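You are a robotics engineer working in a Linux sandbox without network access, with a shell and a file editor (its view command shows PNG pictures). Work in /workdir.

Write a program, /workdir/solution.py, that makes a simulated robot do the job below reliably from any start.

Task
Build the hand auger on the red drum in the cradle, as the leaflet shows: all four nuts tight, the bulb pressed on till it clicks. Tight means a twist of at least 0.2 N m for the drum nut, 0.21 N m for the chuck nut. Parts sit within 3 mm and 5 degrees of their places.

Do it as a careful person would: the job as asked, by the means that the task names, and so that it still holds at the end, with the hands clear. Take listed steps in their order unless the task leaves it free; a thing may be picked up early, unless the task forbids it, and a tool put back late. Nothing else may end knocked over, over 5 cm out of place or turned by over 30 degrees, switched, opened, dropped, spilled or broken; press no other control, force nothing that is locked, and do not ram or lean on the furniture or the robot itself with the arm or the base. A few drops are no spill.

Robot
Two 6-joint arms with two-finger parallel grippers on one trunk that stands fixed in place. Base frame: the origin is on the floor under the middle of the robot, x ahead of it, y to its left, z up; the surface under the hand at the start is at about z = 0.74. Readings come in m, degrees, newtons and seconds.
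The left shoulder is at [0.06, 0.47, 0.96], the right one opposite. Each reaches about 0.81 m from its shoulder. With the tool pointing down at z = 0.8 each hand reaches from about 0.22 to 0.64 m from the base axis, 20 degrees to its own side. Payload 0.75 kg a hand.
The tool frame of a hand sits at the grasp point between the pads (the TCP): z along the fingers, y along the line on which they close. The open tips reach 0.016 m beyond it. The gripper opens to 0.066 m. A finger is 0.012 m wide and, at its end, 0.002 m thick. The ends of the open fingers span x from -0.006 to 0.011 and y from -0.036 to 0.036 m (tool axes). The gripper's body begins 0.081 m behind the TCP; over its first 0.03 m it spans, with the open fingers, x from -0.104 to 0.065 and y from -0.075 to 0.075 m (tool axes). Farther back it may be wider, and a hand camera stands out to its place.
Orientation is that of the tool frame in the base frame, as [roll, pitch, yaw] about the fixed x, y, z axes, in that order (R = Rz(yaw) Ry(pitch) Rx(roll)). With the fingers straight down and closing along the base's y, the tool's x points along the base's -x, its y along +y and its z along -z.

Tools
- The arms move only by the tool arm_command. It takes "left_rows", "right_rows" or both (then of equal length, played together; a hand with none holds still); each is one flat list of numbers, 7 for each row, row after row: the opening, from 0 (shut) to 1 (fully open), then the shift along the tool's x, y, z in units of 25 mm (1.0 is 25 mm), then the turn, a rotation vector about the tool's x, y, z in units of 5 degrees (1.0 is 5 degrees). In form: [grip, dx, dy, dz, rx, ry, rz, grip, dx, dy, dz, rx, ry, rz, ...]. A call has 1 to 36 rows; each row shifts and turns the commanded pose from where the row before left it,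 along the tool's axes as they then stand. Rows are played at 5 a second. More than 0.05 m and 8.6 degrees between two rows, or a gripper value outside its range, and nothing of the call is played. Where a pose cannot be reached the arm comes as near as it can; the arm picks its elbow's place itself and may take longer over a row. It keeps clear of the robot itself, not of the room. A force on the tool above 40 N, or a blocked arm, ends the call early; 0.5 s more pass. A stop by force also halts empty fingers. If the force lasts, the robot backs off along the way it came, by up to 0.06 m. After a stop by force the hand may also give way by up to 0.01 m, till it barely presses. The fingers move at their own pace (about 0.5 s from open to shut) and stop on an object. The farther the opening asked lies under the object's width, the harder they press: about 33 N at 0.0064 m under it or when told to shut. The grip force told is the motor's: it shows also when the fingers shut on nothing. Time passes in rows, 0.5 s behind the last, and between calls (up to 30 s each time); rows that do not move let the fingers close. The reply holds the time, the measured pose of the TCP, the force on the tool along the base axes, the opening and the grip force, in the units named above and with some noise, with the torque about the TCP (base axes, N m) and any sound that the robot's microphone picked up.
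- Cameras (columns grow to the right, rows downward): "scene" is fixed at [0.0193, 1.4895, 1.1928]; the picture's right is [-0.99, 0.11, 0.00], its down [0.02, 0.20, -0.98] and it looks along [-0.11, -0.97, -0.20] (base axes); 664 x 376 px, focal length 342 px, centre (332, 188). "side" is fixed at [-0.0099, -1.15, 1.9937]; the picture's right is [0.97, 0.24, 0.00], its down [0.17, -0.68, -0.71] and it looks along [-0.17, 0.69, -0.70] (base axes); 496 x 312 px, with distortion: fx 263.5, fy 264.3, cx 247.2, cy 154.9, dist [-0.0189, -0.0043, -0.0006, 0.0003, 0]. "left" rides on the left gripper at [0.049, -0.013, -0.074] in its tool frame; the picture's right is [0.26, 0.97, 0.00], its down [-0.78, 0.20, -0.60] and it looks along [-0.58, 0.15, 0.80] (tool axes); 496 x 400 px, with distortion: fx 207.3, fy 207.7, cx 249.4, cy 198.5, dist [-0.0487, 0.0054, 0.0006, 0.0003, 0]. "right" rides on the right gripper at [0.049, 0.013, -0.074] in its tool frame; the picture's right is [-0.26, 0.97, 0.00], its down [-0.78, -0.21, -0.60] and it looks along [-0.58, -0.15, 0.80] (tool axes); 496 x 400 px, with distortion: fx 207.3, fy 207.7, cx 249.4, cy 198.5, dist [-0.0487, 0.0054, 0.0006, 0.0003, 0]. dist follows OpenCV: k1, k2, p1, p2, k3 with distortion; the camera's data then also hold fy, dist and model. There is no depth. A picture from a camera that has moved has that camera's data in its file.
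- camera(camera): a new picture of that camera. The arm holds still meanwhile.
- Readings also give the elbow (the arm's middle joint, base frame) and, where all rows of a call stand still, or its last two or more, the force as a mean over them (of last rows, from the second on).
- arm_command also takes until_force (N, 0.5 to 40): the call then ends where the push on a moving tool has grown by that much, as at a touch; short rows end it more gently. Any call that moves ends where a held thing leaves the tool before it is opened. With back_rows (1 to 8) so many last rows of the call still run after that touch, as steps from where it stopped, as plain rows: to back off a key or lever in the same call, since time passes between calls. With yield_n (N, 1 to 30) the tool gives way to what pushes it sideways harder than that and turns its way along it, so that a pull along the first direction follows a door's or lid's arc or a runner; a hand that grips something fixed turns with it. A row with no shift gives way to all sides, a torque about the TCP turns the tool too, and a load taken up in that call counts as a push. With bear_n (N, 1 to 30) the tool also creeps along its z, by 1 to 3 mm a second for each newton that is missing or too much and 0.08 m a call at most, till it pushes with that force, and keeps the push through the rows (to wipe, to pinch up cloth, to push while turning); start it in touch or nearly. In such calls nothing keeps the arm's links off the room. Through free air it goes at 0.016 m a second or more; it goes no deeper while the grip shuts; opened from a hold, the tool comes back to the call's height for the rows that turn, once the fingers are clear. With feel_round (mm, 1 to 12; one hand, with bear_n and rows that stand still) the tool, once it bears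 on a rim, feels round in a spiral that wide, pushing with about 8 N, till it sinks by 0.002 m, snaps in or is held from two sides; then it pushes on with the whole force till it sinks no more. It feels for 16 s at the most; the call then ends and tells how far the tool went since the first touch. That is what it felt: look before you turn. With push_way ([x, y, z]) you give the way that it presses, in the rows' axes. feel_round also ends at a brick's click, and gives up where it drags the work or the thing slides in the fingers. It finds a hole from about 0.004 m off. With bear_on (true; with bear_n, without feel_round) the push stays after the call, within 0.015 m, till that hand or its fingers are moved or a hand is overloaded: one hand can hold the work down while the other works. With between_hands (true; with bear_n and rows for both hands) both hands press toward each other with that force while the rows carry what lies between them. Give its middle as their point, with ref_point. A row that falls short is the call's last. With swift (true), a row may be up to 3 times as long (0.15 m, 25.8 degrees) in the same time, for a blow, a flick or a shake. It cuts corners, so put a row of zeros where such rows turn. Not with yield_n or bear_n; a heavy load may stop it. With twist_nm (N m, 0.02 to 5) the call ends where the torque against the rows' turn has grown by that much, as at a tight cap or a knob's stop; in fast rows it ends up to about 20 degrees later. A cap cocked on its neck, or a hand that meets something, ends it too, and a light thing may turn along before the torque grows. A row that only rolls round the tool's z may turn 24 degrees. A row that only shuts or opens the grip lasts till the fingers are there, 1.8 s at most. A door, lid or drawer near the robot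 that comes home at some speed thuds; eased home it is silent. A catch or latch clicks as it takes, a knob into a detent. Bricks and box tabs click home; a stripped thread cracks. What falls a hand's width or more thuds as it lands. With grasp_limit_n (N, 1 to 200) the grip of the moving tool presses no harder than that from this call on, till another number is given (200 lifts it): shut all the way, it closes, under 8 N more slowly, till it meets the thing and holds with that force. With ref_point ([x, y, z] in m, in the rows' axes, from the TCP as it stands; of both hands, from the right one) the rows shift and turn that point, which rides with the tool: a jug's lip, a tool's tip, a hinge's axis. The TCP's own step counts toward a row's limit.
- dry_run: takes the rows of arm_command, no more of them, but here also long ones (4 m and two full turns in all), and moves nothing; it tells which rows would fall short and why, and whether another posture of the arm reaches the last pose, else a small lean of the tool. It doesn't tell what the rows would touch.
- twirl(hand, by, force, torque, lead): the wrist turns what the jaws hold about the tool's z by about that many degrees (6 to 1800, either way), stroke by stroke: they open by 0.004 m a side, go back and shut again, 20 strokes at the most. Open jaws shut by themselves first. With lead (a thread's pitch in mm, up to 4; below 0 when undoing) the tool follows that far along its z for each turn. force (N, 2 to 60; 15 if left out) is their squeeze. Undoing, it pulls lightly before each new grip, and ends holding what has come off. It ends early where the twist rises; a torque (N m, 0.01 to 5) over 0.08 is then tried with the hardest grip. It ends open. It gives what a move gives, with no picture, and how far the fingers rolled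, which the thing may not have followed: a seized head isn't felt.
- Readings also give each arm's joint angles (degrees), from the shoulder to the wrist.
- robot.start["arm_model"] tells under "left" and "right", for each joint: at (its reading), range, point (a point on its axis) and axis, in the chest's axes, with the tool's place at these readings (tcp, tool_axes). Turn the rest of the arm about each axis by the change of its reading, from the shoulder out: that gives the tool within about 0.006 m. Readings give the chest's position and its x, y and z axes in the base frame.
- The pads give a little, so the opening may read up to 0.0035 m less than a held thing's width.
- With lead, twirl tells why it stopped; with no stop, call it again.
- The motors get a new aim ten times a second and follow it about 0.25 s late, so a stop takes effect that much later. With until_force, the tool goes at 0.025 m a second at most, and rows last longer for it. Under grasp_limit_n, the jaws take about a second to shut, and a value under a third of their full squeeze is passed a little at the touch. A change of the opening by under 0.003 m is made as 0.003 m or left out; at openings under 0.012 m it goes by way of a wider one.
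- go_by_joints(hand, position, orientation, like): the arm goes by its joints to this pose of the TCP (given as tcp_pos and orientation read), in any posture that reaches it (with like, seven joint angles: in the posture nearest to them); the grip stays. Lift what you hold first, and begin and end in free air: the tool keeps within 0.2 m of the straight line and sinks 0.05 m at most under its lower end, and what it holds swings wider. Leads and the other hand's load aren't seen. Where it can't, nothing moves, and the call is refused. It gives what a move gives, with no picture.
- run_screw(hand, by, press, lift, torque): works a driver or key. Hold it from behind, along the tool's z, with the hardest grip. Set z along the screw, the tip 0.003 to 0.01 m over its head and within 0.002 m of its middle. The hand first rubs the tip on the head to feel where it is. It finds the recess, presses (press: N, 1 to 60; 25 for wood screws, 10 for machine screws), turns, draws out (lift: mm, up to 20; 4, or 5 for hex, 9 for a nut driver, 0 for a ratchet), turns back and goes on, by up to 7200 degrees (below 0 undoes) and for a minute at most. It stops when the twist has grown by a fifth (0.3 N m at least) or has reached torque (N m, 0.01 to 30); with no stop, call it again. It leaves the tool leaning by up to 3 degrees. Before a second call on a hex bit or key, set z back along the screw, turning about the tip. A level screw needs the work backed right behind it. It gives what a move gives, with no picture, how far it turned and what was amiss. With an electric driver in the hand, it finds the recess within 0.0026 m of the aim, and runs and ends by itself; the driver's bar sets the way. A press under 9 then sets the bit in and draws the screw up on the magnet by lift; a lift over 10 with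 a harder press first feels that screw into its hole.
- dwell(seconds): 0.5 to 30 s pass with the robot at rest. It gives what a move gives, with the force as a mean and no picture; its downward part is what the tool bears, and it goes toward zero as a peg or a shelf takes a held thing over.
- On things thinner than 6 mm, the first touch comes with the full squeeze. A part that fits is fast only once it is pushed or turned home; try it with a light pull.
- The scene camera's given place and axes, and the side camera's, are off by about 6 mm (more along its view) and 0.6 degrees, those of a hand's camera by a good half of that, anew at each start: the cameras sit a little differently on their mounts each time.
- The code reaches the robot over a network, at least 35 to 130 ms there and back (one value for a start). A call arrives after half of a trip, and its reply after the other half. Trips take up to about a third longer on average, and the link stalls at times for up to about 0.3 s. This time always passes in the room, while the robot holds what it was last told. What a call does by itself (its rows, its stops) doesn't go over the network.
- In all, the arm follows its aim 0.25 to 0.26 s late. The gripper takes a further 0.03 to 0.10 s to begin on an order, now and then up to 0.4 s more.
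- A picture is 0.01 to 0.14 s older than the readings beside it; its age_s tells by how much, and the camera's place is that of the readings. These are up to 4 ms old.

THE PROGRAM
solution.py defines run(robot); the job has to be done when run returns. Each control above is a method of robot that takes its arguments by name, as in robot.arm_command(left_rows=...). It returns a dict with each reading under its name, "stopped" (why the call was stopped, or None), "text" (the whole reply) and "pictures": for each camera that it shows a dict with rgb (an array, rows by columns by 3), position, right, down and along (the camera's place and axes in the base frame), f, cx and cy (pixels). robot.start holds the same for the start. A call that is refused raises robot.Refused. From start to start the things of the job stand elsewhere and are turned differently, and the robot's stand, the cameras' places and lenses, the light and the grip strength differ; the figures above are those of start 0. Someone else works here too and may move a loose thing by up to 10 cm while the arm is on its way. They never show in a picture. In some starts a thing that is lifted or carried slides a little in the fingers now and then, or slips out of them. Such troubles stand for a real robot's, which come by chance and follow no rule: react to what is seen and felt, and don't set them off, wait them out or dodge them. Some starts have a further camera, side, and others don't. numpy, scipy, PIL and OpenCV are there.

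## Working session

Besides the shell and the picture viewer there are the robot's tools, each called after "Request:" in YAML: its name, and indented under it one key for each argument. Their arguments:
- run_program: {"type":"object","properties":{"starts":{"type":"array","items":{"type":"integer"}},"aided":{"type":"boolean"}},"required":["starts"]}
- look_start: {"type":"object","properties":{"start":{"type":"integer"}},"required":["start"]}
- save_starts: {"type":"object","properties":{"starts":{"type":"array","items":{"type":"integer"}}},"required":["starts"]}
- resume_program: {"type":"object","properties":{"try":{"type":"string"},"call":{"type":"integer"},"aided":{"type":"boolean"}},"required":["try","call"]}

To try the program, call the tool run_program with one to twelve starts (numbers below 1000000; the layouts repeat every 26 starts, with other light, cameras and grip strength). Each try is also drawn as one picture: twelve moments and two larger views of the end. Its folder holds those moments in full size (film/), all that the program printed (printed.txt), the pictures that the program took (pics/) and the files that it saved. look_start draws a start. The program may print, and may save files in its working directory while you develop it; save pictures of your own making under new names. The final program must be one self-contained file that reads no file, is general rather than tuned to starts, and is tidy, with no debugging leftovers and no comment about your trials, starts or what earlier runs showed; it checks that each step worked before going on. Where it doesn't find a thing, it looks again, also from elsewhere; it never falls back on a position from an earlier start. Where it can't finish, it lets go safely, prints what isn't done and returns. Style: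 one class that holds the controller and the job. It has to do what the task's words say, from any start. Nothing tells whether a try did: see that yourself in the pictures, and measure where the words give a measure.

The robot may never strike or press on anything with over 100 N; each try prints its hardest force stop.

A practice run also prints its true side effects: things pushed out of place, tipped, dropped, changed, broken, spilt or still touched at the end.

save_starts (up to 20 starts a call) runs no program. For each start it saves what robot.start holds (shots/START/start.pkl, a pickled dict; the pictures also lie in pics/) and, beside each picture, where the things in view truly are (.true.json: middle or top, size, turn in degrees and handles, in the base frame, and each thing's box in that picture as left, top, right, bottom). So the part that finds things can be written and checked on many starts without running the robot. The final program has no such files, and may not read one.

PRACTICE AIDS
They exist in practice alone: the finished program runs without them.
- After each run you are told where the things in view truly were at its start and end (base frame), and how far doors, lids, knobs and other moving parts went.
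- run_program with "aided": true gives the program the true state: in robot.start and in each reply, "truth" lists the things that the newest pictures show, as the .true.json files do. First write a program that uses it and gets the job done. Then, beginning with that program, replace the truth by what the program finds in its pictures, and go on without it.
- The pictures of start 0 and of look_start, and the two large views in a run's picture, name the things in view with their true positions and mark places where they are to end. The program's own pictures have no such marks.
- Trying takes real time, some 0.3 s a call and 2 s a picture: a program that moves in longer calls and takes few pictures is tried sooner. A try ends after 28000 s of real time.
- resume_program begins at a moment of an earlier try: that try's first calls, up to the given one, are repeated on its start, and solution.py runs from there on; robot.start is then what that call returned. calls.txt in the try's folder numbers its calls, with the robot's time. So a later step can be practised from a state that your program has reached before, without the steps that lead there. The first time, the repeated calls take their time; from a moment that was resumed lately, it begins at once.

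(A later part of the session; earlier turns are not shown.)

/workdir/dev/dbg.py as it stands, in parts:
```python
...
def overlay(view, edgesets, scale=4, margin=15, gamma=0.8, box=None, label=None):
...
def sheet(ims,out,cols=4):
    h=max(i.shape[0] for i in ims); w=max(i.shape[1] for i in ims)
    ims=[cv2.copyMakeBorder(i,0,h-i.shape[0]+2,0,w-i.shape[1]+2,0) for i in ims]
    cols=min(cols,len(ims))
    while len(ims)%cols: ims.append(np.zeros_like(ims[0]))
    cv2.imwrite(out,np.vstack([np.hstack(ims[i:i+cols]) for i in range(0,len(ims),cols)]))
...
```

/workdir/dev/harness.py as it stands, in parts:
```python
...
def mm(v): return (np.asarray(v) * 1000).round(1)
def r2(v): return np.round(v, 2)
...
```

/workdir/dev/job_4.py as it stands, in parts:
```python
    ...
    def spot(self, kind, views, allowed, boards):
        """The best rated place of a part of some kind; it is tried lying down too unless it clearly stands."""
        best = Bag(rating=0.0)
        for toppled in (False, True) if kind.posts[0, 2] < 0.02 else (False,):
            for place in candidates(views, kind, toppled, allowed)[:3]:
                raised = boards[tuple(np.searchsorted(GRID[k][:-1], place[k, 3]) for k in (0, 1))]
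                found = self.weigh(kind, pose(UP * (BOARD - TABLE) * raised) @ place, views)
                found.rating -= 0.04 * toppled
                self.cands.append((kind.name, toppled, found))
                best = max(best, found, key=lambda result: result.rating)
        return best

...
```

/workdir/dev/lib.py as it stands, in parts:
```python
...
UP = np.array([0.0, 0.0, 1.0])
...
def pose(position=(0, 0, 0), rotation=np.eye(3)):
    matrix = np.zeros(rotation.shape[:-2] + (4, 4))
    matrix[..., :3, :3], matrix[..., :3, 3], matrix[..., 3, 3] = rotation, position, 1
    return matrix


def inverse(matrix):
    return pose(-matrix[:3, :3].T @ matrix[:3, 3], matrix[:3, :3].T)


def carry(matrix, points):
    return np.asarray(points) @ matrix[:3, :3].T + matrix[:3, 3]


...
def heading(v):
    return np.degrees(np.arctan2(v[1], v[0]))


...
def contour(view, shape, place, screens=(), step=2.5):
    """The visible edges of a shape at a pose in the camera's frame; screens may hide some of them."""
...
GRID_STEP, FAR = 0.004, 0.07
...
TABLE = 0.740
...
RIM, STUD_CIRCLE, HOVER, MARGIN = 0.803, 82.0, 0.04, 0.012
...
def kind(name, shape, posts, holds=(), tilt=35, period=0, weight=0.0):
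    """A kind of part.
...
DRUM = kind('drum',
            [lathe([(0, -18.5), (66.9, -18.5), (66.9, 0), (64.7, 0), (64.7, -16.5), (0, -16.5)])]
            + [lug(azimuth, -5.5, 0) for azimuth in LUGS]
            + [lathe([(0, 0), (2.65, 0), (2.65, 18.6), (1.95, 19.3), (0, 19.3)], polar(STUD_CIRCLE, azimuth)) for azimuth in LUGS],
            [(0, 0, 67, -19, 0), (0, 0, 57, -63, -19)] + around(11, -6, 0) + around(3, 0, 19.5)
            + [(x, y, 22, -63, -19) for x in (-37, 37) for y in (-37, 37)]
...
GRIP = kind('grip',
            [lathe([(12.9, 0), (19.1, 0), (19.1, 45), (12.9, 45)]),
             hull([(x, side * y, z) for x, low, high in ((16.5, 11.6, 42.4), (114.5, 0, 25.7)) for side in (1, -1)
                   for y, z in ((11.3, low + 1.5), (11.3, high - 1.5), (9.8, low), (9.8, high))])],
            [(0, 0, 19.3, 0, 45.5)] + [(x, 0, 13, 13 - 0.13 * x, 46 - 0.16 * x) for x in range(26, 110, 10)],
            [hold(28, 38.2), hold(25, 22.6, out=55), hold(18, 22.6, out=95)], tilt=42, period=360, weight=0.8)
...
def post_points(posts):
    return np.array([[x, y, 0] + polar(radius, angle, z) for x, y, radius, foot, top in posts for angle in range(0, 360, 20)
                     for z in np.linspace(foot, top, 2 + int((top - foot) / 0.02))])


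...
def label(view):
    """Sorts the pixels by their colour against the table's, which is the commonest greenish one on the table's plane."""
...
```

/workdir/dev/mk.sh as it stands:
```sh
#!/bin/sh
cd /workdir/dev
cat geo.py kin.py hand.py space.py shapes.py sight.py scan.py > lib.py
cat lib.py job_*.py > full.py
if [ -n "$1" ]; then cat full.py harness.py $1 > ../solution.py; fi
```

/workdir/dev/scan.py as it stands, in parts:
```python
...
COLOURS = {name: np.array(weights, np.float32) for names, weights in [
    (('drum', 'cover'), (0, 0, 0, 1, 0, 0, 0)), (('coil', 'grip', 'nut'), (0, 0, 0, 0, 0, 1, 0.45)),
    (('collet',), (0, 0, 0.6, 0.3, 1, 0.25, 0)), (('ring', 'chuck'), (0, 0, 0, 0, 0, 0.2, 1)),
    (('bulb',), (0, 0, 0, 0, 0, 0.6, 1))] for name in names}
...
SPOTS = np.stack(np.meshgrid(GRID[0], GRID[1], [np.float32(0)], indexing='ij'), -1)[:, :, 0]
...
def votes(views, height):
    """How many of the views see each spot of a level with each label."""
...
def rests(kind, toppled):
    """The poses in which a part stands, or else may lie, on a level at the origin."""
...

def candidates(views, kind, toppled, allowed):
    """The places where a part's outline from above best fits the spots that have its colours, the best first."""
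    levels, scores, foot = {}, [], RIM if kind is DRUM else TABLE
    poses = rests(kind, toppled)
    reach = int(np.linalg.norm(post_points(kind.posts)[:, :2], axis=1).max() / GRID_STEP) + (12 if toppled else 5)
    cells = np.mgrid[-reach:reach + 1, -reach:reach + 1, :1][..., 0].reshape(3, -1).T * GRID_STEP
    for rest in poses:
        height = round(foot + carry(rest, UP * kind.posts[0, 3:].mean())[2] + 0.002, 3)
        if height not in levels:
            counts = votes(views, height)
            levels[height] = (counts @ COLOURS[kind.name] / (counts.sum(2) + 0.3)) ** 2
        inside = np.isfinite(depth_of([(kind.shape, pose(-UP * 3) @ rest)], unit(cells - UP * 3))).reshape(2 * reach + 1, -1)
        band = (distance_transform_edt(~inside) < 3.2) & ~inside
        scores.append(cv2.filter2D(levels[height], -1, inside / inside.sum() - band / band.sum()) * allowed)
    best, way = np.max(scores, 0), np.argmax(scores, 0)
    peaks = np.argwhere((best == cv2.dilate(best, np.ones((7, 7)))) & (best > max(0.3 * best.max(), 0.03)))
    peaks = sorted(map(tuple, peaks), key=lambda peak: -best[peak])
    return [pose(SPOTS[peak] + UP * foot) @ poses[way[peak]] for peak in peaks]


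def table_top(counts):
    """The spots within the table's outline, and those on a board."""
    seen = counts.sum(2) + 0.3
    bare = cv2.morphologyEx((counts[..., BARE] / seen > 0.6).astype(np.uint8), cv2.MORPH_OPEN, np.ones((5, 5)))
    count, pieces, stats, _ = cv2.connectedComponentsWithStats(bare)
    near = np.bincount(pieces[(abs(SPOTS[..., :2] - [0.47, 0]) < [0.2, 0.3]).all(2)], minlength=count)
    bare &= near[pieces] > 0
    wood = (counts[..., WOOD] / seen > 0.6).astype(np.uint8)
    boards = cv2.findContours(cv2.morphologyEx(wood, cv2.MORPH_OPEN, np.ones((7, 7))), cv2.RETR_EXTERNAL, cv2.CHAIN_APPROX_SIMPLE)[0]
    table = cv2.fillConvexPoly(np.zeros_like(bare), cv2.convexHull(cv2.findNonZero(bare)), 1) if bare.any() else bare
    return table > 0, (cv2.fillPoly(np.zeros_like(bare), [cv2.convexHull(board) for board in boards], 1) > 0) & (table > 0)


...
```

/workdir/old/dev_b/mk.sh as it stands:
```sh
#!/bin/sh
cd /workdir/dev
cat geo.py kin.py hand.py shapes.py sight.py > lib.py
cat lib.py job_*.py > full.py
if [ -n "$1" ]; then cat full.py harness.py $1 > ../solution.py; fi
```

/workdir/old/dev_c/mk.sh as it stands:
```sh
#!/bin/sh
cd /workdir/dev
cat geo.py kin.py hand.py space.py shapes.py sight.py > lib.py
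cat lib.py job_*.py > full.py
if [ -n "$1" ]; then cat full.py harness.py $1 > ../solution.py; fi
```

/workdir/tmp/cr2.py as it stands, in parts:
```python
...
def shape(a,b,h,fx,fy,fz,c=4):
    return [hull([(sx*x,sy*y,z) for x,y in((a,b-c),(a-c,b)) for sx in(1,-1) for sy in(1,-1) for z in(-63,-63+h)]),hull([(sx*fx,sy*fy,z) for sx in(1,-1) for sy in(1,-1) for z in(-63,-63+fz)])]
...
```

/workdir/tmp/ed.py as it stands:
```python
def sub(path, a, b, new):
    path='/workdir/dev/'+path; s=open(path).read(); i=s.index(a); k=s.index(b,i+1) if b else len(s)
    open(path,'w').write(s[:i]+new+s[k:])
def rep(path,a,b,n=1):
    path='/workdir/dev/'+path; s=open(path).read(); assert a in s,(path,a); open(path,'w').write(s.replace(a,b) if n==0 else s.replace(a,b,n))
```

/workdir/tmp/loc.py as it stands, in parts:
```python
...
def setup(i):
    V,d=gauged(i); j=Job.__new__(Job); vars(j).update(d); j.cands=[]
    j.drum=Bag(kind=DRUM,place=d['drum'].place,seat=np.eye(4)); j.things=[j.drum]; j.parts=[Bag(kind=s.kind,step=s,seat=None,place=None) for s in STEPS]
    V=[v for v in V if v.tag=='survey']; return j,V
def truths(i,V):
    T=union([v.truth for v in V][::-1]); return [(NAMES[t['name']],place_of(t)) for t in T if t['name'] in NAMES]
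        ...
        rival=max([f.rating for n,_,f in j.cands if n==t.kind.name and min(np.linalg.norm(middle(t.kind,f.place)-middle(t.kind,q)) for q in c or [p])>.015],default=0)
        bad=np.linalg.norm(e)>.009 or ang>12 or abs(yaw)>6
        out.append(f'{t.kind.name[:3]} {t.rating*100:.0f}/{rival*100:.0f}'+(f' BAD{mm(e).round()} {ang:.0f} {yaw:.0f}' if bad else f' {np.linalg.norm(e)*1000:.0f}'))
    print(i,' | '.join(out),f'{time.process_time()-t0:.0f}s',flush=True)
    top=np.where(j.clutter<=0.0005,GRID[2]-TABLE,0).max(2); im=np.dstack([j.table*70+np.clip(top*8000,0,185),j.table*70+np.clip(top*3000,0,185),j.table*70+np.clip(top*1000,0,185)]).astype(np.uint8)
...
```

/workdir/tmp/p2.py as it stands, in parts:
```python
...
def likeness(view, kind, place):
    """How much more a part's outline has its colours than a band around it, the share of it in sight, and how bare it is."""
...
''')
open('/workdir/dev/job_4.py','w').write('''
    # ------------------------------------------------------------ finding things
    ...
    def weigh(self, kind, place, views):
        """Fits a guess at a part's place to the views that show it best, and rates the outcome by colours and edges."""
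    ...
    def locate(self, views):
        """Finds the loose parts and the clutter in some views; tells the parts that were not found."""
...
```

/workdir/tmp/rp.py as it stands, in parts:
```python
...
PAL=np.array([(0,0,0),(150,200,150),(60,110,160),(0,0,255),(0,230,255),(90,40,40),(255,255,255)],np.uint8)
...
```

View /workdir/tmp/a.png

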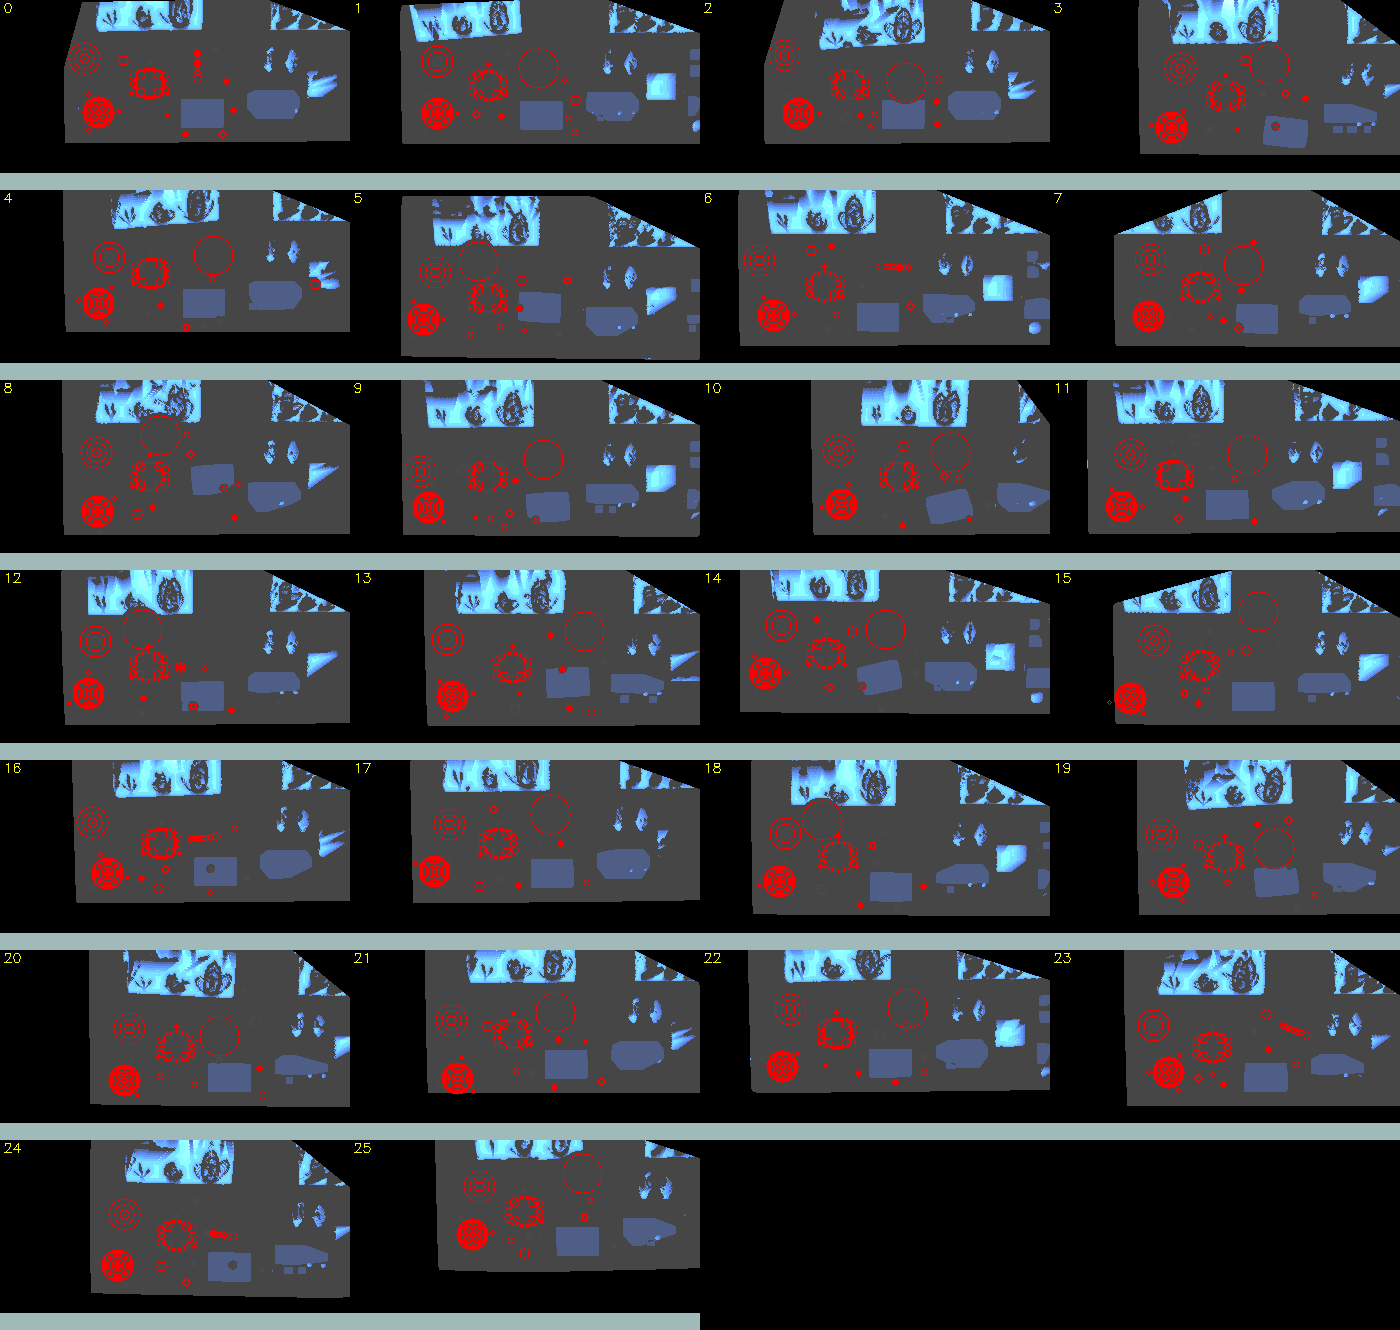

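```bash
cd /workdir/tmp; cat > g1.py <<'E'
exec(open('/workdir/tmp/loc.py').read().split("if __name__")[0])
ims=[]
for i in map(int,sys.argv[1:]):
    j,V=setup(i); j.locate(V); T=truths(i,V); p=[p for k,p in T if k is GRIP][0]
    for v in V: label(v)
    print(i,'true',mm(p[:3,3]),round(heading(p[:3,0])))
    for n,t,f in j.cands:
        if n=='grip': print('   ',t,mm(f.place[:3,3]),round(heading(f.place[:3,0])),r2(f.place[:3,2]),r2(f.rating),r2(getattr(f,'colour',0)),r2(getattr(f,'scores',0)))
    f=j.weigh(GRIP,p,V); print('   from truth',mm(f.place[:3,3]),round(heading(f.place[:3,0])),r2(f.rating),r2(f.colour),r2(f.scores))
    sh=[likeness(v,GRIP,p)[1] for v in V]; near=[np.linalg.norm(v.pose[:3,3]-p[:3,3]) for v in V]
    for k in np.argsort(np.array(near)-sh)[:2]:
        v=V[k]; e=contour(v,GRIP.shape,inverse(v.pose)@f.place,v.screens); ims.append(overlay(v,[e],300,label=str(i)))
        w=Bag(**vars(v)); w.rgb=PAL[v.labels][...,::-1].astype(np.float32); ims.append(overlay(w,[e],300))
sheet(ims,'a.png',4)
E
python3 g1.py 1 2 3 4
```

```text
1 true [ 600.2 -109.8  740. ] 100
    False [ 566.8 -519.1  738.6] -176 [0. 0. 1.] 0.27 0.26 [0.36 0.18 0.27 0.36]
    False [ 446.7 -522.7  740. ] -1 [-0.  0.  1.] 0.27 0.27 [0.23 0.28 0.28 0.32]
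    False [ 575.9 -139.1  740.3] 83 [0. 0. 1.] 0.28 0.35 [0.09 0.26 0.19]
    True [ 620.1 -105.5  760.2] 104 [-0.97 -0.25 -0.  ] 0.59 0.76 [0.41 0.47]
    True [598.7 -14.  762. ] -78 [-0.98 -0.21 -0.  ] 0.51 0.6 [0.51 0.44]
    True [ 565.2 -524.1  785.6] 174 [-0.03 -0.01 -1.  ] 0.24 0.28 [0.32 0.27 0.09 0.42]
   from truth [ 595.9 -112.   739.5] 100 0.84 0.78 [0.95 0.85 0.98]
2 true [572.3 -89.2 740. ] -138
    False [ 477.3 -171.5  740. ] 49 [-0. -0.  1.] 0.3 0.36 [0.16 0.25 0.18 0.24]
    False [583.5 -59.6 739.4] -140 [-0. -0.  1.] 0.24 0.29 [0.23 0.24 0.06]
    False [ 491.8 -138.7  737.5] 32 [0. 0. 1.] 0.33 0.38 [0.15 0.29 0.22 0.33]
    True [ 588.  -111.5  764. ] -148 [-0.53  0.85 -0.01] 0.44 0.54 [0.43 0.5  0.35 0.26]
    True [ 505.6 -159.2  757.7] 44 [-0.7   0.72 -0.01] 0.36 0.47 [0.21 0.51 0.3  0.15]
    True [ 475.8 -174.2  788.2] 48 [ 0.01  0.   -1.  ] 0.19 0.24 [0.17 0.21 0.21 0.26]
   from truth [570.9 -89.2 740.6] -138 0.72 0.59 [0.93 0.91 0.93 0.91]
3 true [ 547.4 -169.9  740. ] -11
    False [ 666.4 -195.2  738.9] 159 [-0.  0.  1.] 0.22 0.31 [0.14 0.12 0.1  0.03]
    False [ 524.5 -152.1  740.9] -9 [0. 0. 1.] 0.23 0.23 [0.27 0.17 0.27 0.25]
    False [ 547.1 -167.7  739.9] -14 [ 0. -0.  1.] 0.6 0.65 [0.41 0.41 0.41 0.86]
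    True [ 542.3 -188.6  756.7] -11 [0.19 0.98 0.  ] 0.61 0.75 [0.31 0.43 0.76]
    True [ 637.1 -201.   757.8] 158 [ 0.37  0.93 -0.02] 0.26 0.28 [0.37 0.27 0.29 0.33]
    True [ 666.9 -193.8  784.8] 159 [ 0.  0. -1.] 0.18 0.28 [0.13 0.14 0.18 0.05]
   from truth [ 548.1 -173.2  740. ] -11 0.68 0.62 [0.82 0.81 0.69 0.71]
4 true [ 645.3 -126.4  740. ] -153
    False [ 672.9 -110.1  736.8] -159 [-0. -0.  1.] 0.25 0.3 [0.08 0.21 0.25 0.19]
    False [ 525.9 -164.8  742.4] 22 [-0. -0.  1.] 0.35 0.37 [0.24 0.36 0.39 0.24]
    False [ 550.3 -151.4  734.7] 15 [0. 0. 1.] 0.34 0.37 [0.32 0.46 0.15]
    True [ 658.6 -155.8  759. ] -161 [-0.32  0.95 -0.  ] 0.42 0.51 [0.35 0.39 0.37 0.38]
    True [ 568.6 -181.4  756.1] 31 [-0.52  0.85  0.01] 0.31 0.41 [0.41 0.42 0.1  0.14]
    True [ 674.9 -105.4  785.7] -160 [ 0.03  0.02 -1.  ] 0.19 0.23 [0.16 0.27 0.36 0.2 ]
   from truth [ 648.4 -131.5  737.8] -153 0.6 0.56 [0.8  0.74 0.68 0.37]
```

View /workdir/tmp/a.png

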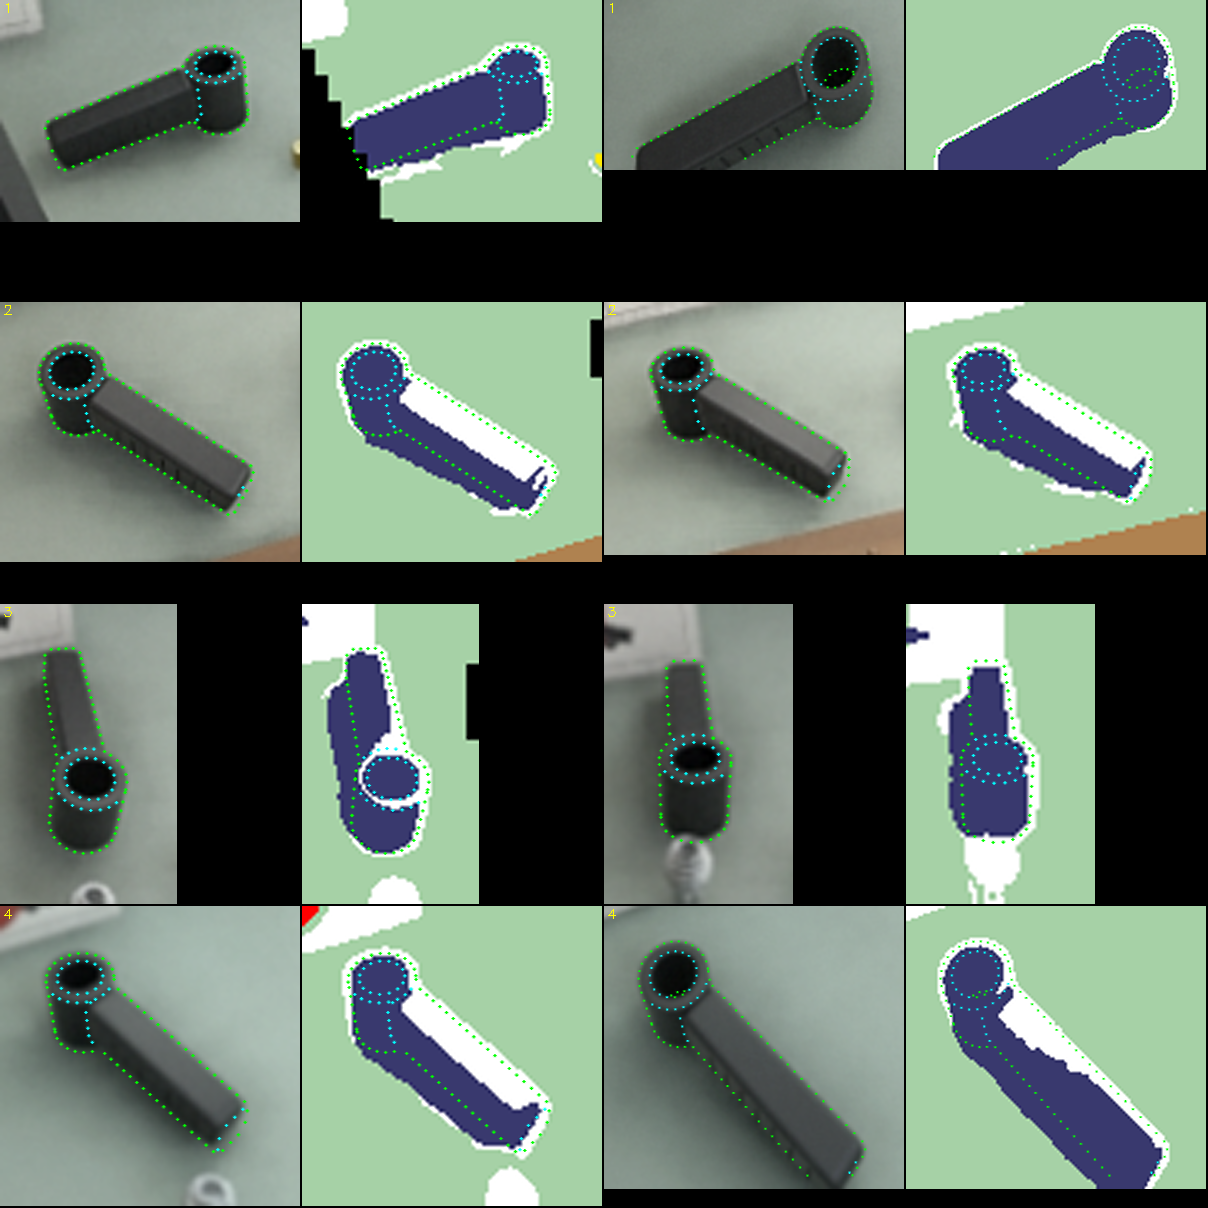

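```bash
cd /workdir; mkdir -p old/dev_d; cp dev/*.py old/dev_d/; cd tmp; cat > p4.py <<'E'
from ed import *
sub('scan.py','def candidates(','def table_top(','''def within(shape, points):
    """Which points lie in a shape."""
    inside = np.zeros(len(points), bool)
    for solid in shape:
        if solid.outline is None:
            inside |= (points @ solid.planes[:, :3].T + solid.planes[:, 3] < 0).all(1)
            continue
        radii, heights = np.linalg.norm((points - solid.at)[:, :2], axis=1), points[:, 2] - solid.at[2]
        crossed = [((z0 > heights) != (z1 > heights)) & (radii < r0 + (heights - z0) * (r1 - r0) / (z1 - z0))
                   for (r0, z0), (r1, z1) in zip(solid.outline, np.roll(solid.outline, -1, 0)) if z0 != z1]
        inside |= np.sum(crossed, 0) % 2 > 0
    return inside


def candidates(views, kind, toppled, allowed):
    """The places where a part's cross-sections best fit the spots that have its colours, the best first."""
    levels, scores, foot = {}, [], RIM if kind is DRUM else TABLE
    poses, points = rests(kind, toppled), post_points(kind.posts)
    reach = int(np.linalg.norm(points[:, :2], axis=1).max() / GRID_STEP) + (12 if toppled else 5)
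    cells = np.mgrid[-reach:reach + 1, -reach:reach + 1, :1][..., 0].reshape(3, -1).T * GRID_STEP
    for rest in poses:
        heights = carry(rest, points)[:, 2]
        heights = [-0.0175, -0.003] if kind is DRUM else 0.003 * np.round(np.array([0.1, 0.5, 0.9]) * min(heights.max(), 0.046) / 0.003 + 0.3)
        scores.append(0)
        for height in heights:
            if height not in levels:
                counts = votes(views, foot + height)
                levels[height] = (counts @ COLOURS[kind.name] / (counts.sum(2) + 0.3)) ** 2
            inside = within(kind.shape, carry(inverse(rest), cells + UP * height)).reshape(2 * reach + 1, -1)
            if inside.any():
                band = (distance_transform_edt(~inside) < 3.2) & ~inside
                scores[-1] += cv2.filter2D(levels[height], -1, (inside - band * inside.sum() / band.sum() / 2) / inside.sum()) * allowed
    best, way = np.max(scores, 0), np.argmax(scores, 0)
    peaks = np.argwhere((best == cv2.dilate(best, np.ones((7, 7)))) & (best > max(0.3 * best.max(), 0.1)))
    peaks = sorted(map(tuple, peaks), key=lambda peak: -best[peak])
    return [pose(SPOTS[peak] + UP * foot) @ poses[way[peak]] for peak in peaks]


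''')
rep('job_4.py',"found.rating -= 0.04 * toppled","found.rating -= 0.04 * toppled + 0.1 * (place[2, 2] < -0.5)")
E
python3 p4.py; ../dev/mk.sh; (python3 loc.py $(seq 0 2 25) > o1.txt & python3 loc.py $(seq 1 2 25) > o2.txt; wait); sort -n o1.txt o2.txt | sed -E 's/ +/ /g'
```

```text
0 coi 61/18 6 | cov 64/19 BAD[ 1. 1. -1.] 0 -30 | nut 75/41 4 | nut 74/41 3 | nut 72/41 6 | rin 81/37 3 | gri 67/46 5 | col 78/37 4 | chu 48/48 BAD[ 433. -207. 2.] 0 0 | bul 38/38 BAD[335. 130. 0.] 0 0 21s
1 coi 63/19 6 | cov 65/49 BAD[-4. -4. 1.] 0 -32 | nut 83/30 5 | nut 81/30 5 | nut MISSING 0.30 | rin 76/38 4 | gri 84/52 5 | col 65/36 6 | chu 49/49 BAD[ 334. -553. 2.] 0 0 | bul 87/48 4 19s
2 coi 59/5 3 | cov 59/38 BAD[-4. 0. -0.] 0 -29 | nut 87/46 3 | nut 85/46 2 | nut 81/46 3 | rin 88/33 4 | gri 72/37 2 | col 80/42 3 | chu 49/49 BAD[ 204. -147. 3.] 0 0 | bul 36/36 BAD[ 378. -214. 2.] 179 0 20s
3 coi 64/15 6 | cov 66/14 BAD[ 2. -3. 0.] 0 36 | nut 82/39 5 | nut 74/39 3 | nut 63/39 BAD[-2. -4. 7.] 90 0 | rin 82/29 5 | gri 68/33 3 | col 73/38 3 | chu 39/39 BAD[ 212. -270. 2.] 0 0 | bul 77/31 3 18s
4 coi 62/19 6 | cov 58/13 BAD[ 4. -4. -0.] 0 35 | nut 87/41 5 | nut 75/41 4 | nut 72/41 4 | rin 32/32 BAD[ 148. -258. 1.] 0 0 | gri 58/39 6 | col 70/29 5 | chu 46/46 BAD[ 438. -442. -1.] 90 0 | bul 45/40 BAD[ 5. -3. -2.] 180 0 19s
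5 coi 69/21 4 | cov 70/18 BAD[ 3. -1. 1.] 0 -30 | nut 90/33 3 | nut 85/33 2 | nut 85/33 2 | rin 82/32 2 | gri 80/48 4 | col 78/37 1 | chu 41/41 BAD[ 144. -189. 1.] 0 0 | bul 38/38 BAD[ 252. -443. -7.] 0 0 19s
6 coi 64/11 4 | cov 68/16 BAD[-1. -1. -0.] 0 -28 | nut 87/38 1 | nut 76/38 1 | nut 74/38 1 | rin 74/42 2 | gri 68/39 2 | col 67/32 1 | chu 38/38 BAD[302. 150. 1.] 0 0 | bul 53/53 BAD[ -84. -198. 1.] 0 0 18s
7 coi 55/24 6 | cov 65/16 BAD[-5. -2. 1.] 0 -28 | nut 80/35 7 | nut 78/35 6 | nut 77/35 5 | rin 73/31 8 | gri 84/49 5 | col 71/37 7 | chu 45/45 BAD[ 380. -352. -8.] 0 0 | bul 85/51 6 20s
8 coi 57/19 3 | cov 71/17 BAD[ 1. -1. 2.] 0 52 | nut 75/41 2 | nut 72/41 4 | nut 41/41 BAD[ 114. -185. -7.] 0 0 | rin 75/32 1 | gri 67/39 4 | col 67/37 BAD[5. 3. 0.] 90 0 | chu 40/40 BAD[ 144. -338. 2.] 0 0 | bul 35/35 BAD[ 52. -501. 2.] 0 0 18s
9 coi 59/12 5 | cov 73/15 BAD[-1. -2. -1.] 0 10 | nut 91/44 2 | nut 86/44 1 | nut 44/44 BAD[ 226. -290. -8.] 0 0 | rin 36/36 BAD[ 182. -279. 4.] 0 0 | gri 64/42 6 | col 77/34 1 | chu 44/44 BAD[ 372. -419. 1.] 0 0 | bul 46/38 BAD[ 2. -3. -0.] 179 0 19s
10 coi 64/14 5 | cov MISSING 0.27 | nut 84/45 2 | nut 80/45 5 | nut 77/45 2 | rin 70/38 4 | gri 77/28 4 | col 62/32 BAD[ 5. 2. -2.] 90 0 | chu 43/43 BAD[214. -73. 0.] 0 0 | bul 85/51 4 21s
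11 coi 67/18 8 | cov 68/17 BAD[ 5. 2. -0.] 0 -29 | nut 95/48 8 | nut 83/48 BAD[ 9. 2. -0.] 0 0 | nut 80/48 BAD[ 8. 4. -2.] 0 0 | rin 85/41 9 | gri 85/57 BAD[ 9. 4. -0.] 0 -0 | col 78/38 8 | chu 47/47 BAD[ 410. -482. 1.] 0 0 | bul 81/33 9 18s
12 coi 60/20 8 | cov 88/16 4 | nut 88/44 4 | nut 88/44 4 | nut 57/44 BAD[ 2. 4. -6.] 77 0 | rin 75/31 4 | gri 79/47 5 | col 81/38 4 | chu 60/43 BAD[ 2. 2. -5.] 180 0 | bul 79/42 4 25s
13 coi 50/7 4 | cov 65/15 BAD[-4. 1. 0.] 0 -35 | nut 64/41 5 | nut 69/41 3 | nut 62/41 2 | rin 76/30 2 | gri 56/34 4 | col 70/44 3 | chu 45/45 BAD[ 405. -186. 1.] 0 0 | bul 67/41 3 23s
14 coi 67/27 8 | cov 69/19 BAD[ 2. -5. 1.] 0 -33 | nut 80/46 5 | nut 82/46 5 | nut 78/46 3 | rin 81/43 7 | gri 80/48 8 | col 66/39 6 | chu 69/47 5 | bul 75/43 8 23s
15 coi 57/20 3 | cov 66/13 BAD[ 2. -1. 0.] 0 16 | nut 90/46 3 | nut 85/46 2 | nut 82/46 3 | rin 85/34 2 | gri 58/46 2 | col 69/37 3 | chu 47/47 BAD[ 335. -569. 2.] 0 0 | bul 68/35 3 22s
16 coi 66/13 6 | cov 45/36 BAD[ 8. 9. -4.] 0 -21 | nut 74/42 6 | nut 42/42 BAD[ -2. -187. 2.] 0 0 | nut 41/42 BAD[ -3. 494. -5.] 90 0 | rin 76/36 3 | gri 83/51 6 | col 74/27 5 | chu 67/45 4 | bul 82/38 3 23s
17 coi 67/17 7 | cov 69/36 BAD[-2. 4. 2.] 0 54 | nut 91/33 7 | nut 82/33 7 | nut 79/33 5 | rin 82/40 4 | gri 80/45 8 | col 74/32 7 | chu 43/43 BAD[ 92. -209. 2.] 0 0 | bul 37/37 BAD[370. 560. 2.] 0 0 30s
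18 coi 66/22 6 | cov 66/16 BAD[-0. -4. 2.] 0 19 | nut 80/42 2 | nut 83/42 2 | nut 83/42 4 | rin 83/33 4 | gri 76/46 5 | col 67/36 3 | chu 44/44 BAD[ 178. -370. 3.] 0 0 | bul 37/37 BAD[ 416. -333. 1.] 0 0 27s
19 coi 56/15 4 | cov 68/15 BAD[-2. -0. 0.] 0 32 | nut 90/40 3 | nut 89/40 4 | nut 74/40 3 | rin 78/34 2 | gri 73/42 3 | col 48/32 7 | chu 38/38 BAD[82. -3. 2.] 0 0 | bul 41/41 BAD[ 372. -204. -1.] 0 0 22s
20 coi 61/17 9 | cov 68/12 BAD[ 1. -5. 0.] 0 23 | nut 82/39 5 | nut 81/39 8 | nut 71/39 7 | rin 81/30 8 | gri 79/38 7 | col 65/37 9 | chu 36/36 BAD[396. 120. 2.] 0 0 | bul 37/37 BAD[ 360. -432. 2.] 0 0 27s
21 coi 61/15 4 | cov 53/15 BAD[-3. 4. -1.] 0 6 | nut 81/33 2 | nut 76/33 4 | nut 56/33 BAD[ 1. -1. 7.] 90 0 | rin 70/32 4 | gri 61/33 4 | col 59/41 2 | chu 51/51 BAD[ 409. -233. -1.] 90 0 | bul 39/39 BAD[ 432. -334. 2.] 0 0 25s
22 coi 63/5 6 | cov 65/17 BAD[ 2. 0. -0.] 0 57 | nut 75/45 6 | nut 67/45 8 | nut 45/45 BAD[ 159. -133. 0.] 0 0 | rin 73/33 5 | gri 82/50 6 | col 74/30 5 | chu 56/51 7 | bul 42/42 BAD[ 423. -261. 1.] 0 0 23s
23 coi 53/17 6 | cov 66/40 BAD[-4. 0. 0.] 0 30 | nut 84/42 3 | nut 83/42 3 | nut 58/42 BAD[-2. -3. 2.] 90 0 | rin 85/31 4 | gri 72/40 4 | col 71/33 4 | chu 57/42 5 | bul 72/40 4 21s
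24 coi 63/21 BAD[ 6. -7. -3.] 0 0 | cov 67/15 BAD[ 5. -6. 1.] 0 40 | nut 75/41 BAD[-0. -9. -2.] 0 0 | nut 73/41 6 | nut 41/41 BAD[ 177. -148. -1.] 0 0 | rin 81/32 7 | gri 71/47 7 | col 78/36 7 | chu 67/36 5 | bul 53/37 BAD[ 3. -3. -2.] 179 0 24s
25 coi 67/26 5 | cov 65/19 BAD[0. 3. 1.] 0 -35 | nut 76/39 4 | nut 72/39 3 | nut 69/39 3 | rin 81/38 3 | gri 68/41 6 | col 61/34 4 | chu 54/41 5 | bul 76/36 5 23s
```

```bash
cd /workdir/tmp; cat > p4.py <<'E'
from ed import *
rep('scan.py',"""        heights = carry(rest, points)[:, 2]
        heights = [-0.0175, -0.003] if kind is DRUM else 0.003 * np.round(np.array([0.1, 0.5, 0.9]) * min(heights.max(), 0.046) / 0.003 + 0.3)
        scores.append(0)
        for height in heights:
""","""        top = min(carry(rest, points)[:, 2].max(), 0.046)
        scores.append(0)
        for height in (-0.0175, -0.003) if kind is DRUM else (0.003, 0.003 * (top // 0.006), 0.003 * (top // 0.0035)):
""")
rep('scan.py',"(inside - band * inside.sum() / band.sum() / 2) / inside.sum())","inside / inside.sum() - band / band.sum())")
rep('scan.py',"max(0.3 * best.max(), 0.1)","max(0.3 * best.max(), 0.06)")
E
python3 p4.py; ../dev/mk.sh; sed -i "s/out.append(f'{t.kind.name\[:3\]} {t.rating\*100:.0f}\/{rival\*100:.0f}'+(f' BAD{mm(e).round()} {ang:.0f} {yaw:.0f}' if bad else f' {np.linalg.norm(e)\*1000:.0f}'))/out.append(f'{t.kind.name[:2]} {t.rating*100:.0f}\/{rival*100:.0f}'+(f' BAD{mm(e).round()} {ang:.0f} {yaw:.0f}' if bad else ''))/; s/norm(e)>.009/norm(e)>.012/; s/' | '.join/'|'.join/" loc.py; cat > locall.sh <<'E'
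cd /workdir/tmp; (python3 loc.py $(seq 0 2 25) > o1.txt & python3 loc.py $(seq 1 2 25) > o2.txt; wait); sort -n o1.txt o2.txt | sed -E 's/ +/ /g'
E
sh locall.sh
```

```text
0 co 61/15|co 39/39 BAD[-13. 21. -1.] 0 -20|nu 75/46|nu 74/46|nu 72/46|ri 81/37|gr 67/46|co 78/40|ch 68/48|bu 72/40 24s
1 co 63/19|co 86/36|nu 83/45|nu 83/45|nu 81/45|ri 76/46|gr 75/44|co 65/36|ch 64/47|bu 87/47 23s
2 co 61/21|co 36/36 BAD[-16. 25. -2.] 0 -18|nu 87/48|nu 85/48|nu 81/48|ri 88/46|gr 72/39|co 80/42|ch 69/49|bu 70/45 22s
3 co 64/15|co 91/42|nu 82/42|nu 76/42|nu 74/42|ri 82/29|gr 60/26 BAD[-1. 4. -6.] 90 0|co 73/38|ch 69/43|bu 77/43 21s
4 co 53/19|co 35/35 BAD[ 9. 16. -1.] 0 -2|nu 87/41|nu 76/41|nu 72/41|ri 45/45 BAD[-124. -657. 1.] 0 0|gr 39/39 BAD[-97. -37. -2.] 0 174|co 70/29|ch 74/47|bu 70/44 22s
5 co 69/24|co 89/29|nu 90/42|nu 85/42|nu 85/42|ri 82/52|gr 80/53|co 78/40|ch 65/47|bu 51/44 19s
6 co 64/22|co 86/27|nu 87/38|nu 77/38|nu 74/38|ri 74/46|gr 43/41 BAD[ 1. 7. -5.] 90 -17|co 67/32|ch 61/50|bu 66/44 18s
7 co 55/24|co 43/37 BAD[ 2. 9. -5.] 0 9|nu 80/45|nu 78/45|nu 77/45|ri 73/49|gr 85/48|co 71/42|ch 77/42|bu 85/43 22s
8 co 57/19|co 31/31 BAD[ 7. 17. -2.] 0 2|nu 75/43|nu 72/43|nu 49/43 BAD[8. 4. 4.] 90 0|ri 75/45|gr 48/41 BAD[10. 1. -0.] 88 -8|co 63/37 BAD[5. 3. 1.] 90 0|ch 59/38|bu 69/44 21s
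9 co 59/15|co 89/32|nu 91/45|nu 86/45|nu 45/45 BAD[ 225. -290. -7.] 0 0|ri 65/46|gr 64/37|co 77/34|ch 67/47|bu 76/44 19s
10 co 64/9|co 33/33 BAD[ 4. 22. 1.] 0 -14|nu 84/43|nu 80/43|nu 77/43|ri 70/38|gr 39/39 BAD[-21. 29. 3.] 0 3|co 61/36 BAD[ 4. 4. -2.] 90 0|ch 69/57|bu 85/45 18s
11 co 67/18|co 87/28|nu 95/47|nu 83/47|nu 80/47|ri 85/48|gr 86/49|co 78/38|ch 61/45|bu 83/47 22s
12 co 60/16|co 89/16|nu 88/45|nu 88/45|nu 57/45 BAD[ 2. 4. -6.] 77 0|ri 75/47|gr 79/42|co 81/62|ch 74/42|bu 79/42 20s
13 co 50/10|co 63/15 BAD[-4. 1. 0.] 0 -14|nu 69/41|nu 64/41|nu 62/41|ri 76/52|gr 57/36|co 70/46|ch 59/45|bu 67/43 21s
14 co 67/27|co 88/18|nu 82/42|nu 82/42|nu 80/42|ri 81/43|gr 80/46|co 66/38|ch 69/47|bu 75/49 20s
15 co 57/20|co 87/37|nu 90/46|nu 85/46|nu 82/46|ri 85/41|gr 59/41|co 69/37|ch 59/47|bu 69/49 26s
16 co 66/14|co 45/17 BAD[ 6. 10. -4.] 0 37|nu 74/50|nu 72/50|nu 50/50 BAD[ -6. 490. -5.] 89 0|ri 76/42|gr 85/47|co 74/30|ch 67/45|bu 82/52 17s
17 co 67/18|co 42/42 BAD[ 2. 17. -4.] 0 14|nu 91/40|nu 82/40|nu 79/40|ri 82/47|gr 54/43 BAD[ 8. 6. -2.] 89 13|co 74/32|ch 59/49|bu 79/44 20s
18 co 66/22|co 87/34|nu 83/42|nu 83/42|nu 79/42|ri 83/50|gr 60/49 BAD[ 1. -6. -4.] 88 -5|co 67/36|ch 65/47|bu 69/49 19s
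19 co 56/15|co 90/14|nu 91/40|nu 89/40|nu 74/40|ri 78/34|gr 52/45 BAD[ 6. 3. -3.] 90 -8|co 48/32|ch 58/42|bu 79/45 22s
20 co 61/17|co 79/12|nu 82/40|nu 81/40|nu 71/40|ri 81/31|gr 50/40 BAD[ 0. -0. -5.] 89 -8|co 65/32|ch 73/41|bu 70/35 16s
21 co 56/15|co 43/43 BAD[-17. 6. -1.] 0 15|nu 81/40|nu 76/40|nu 76/40|ri 70/43|gr 61/40|co 59/33|ch 67/49|bu 74/44 23s
22 co 64/24|co 74/33|nu 74/45|nu 68/45|nu 67/45|ri 73/48|gr 81/59|co 74/31|ch 56/51|bu 65/42 21s
23 co 53/17|co 89/21|nu 84/42|nu 83/42|nu 77/42|ri 85/43|gr 72/42|co 71/32|ch 57/42|bu 72/47 18s
24 co 63/17|co 87/37|nu 75/43|nu 73/43|nu 43/43 BAD[ 176. -149. 0.] 0 0|ri 81/32|gr 71/46|co 78/36|ch 67/42|bu 84/43 23s
25 co 67/9|co 82/34|nu 75/48|nu 72/48|nu 69/48|ri 81/43|gr 52/52 BAD[-17. 8. 2.] 0 12|co 61/36|ch 54/45|bu 76/40 20s
```

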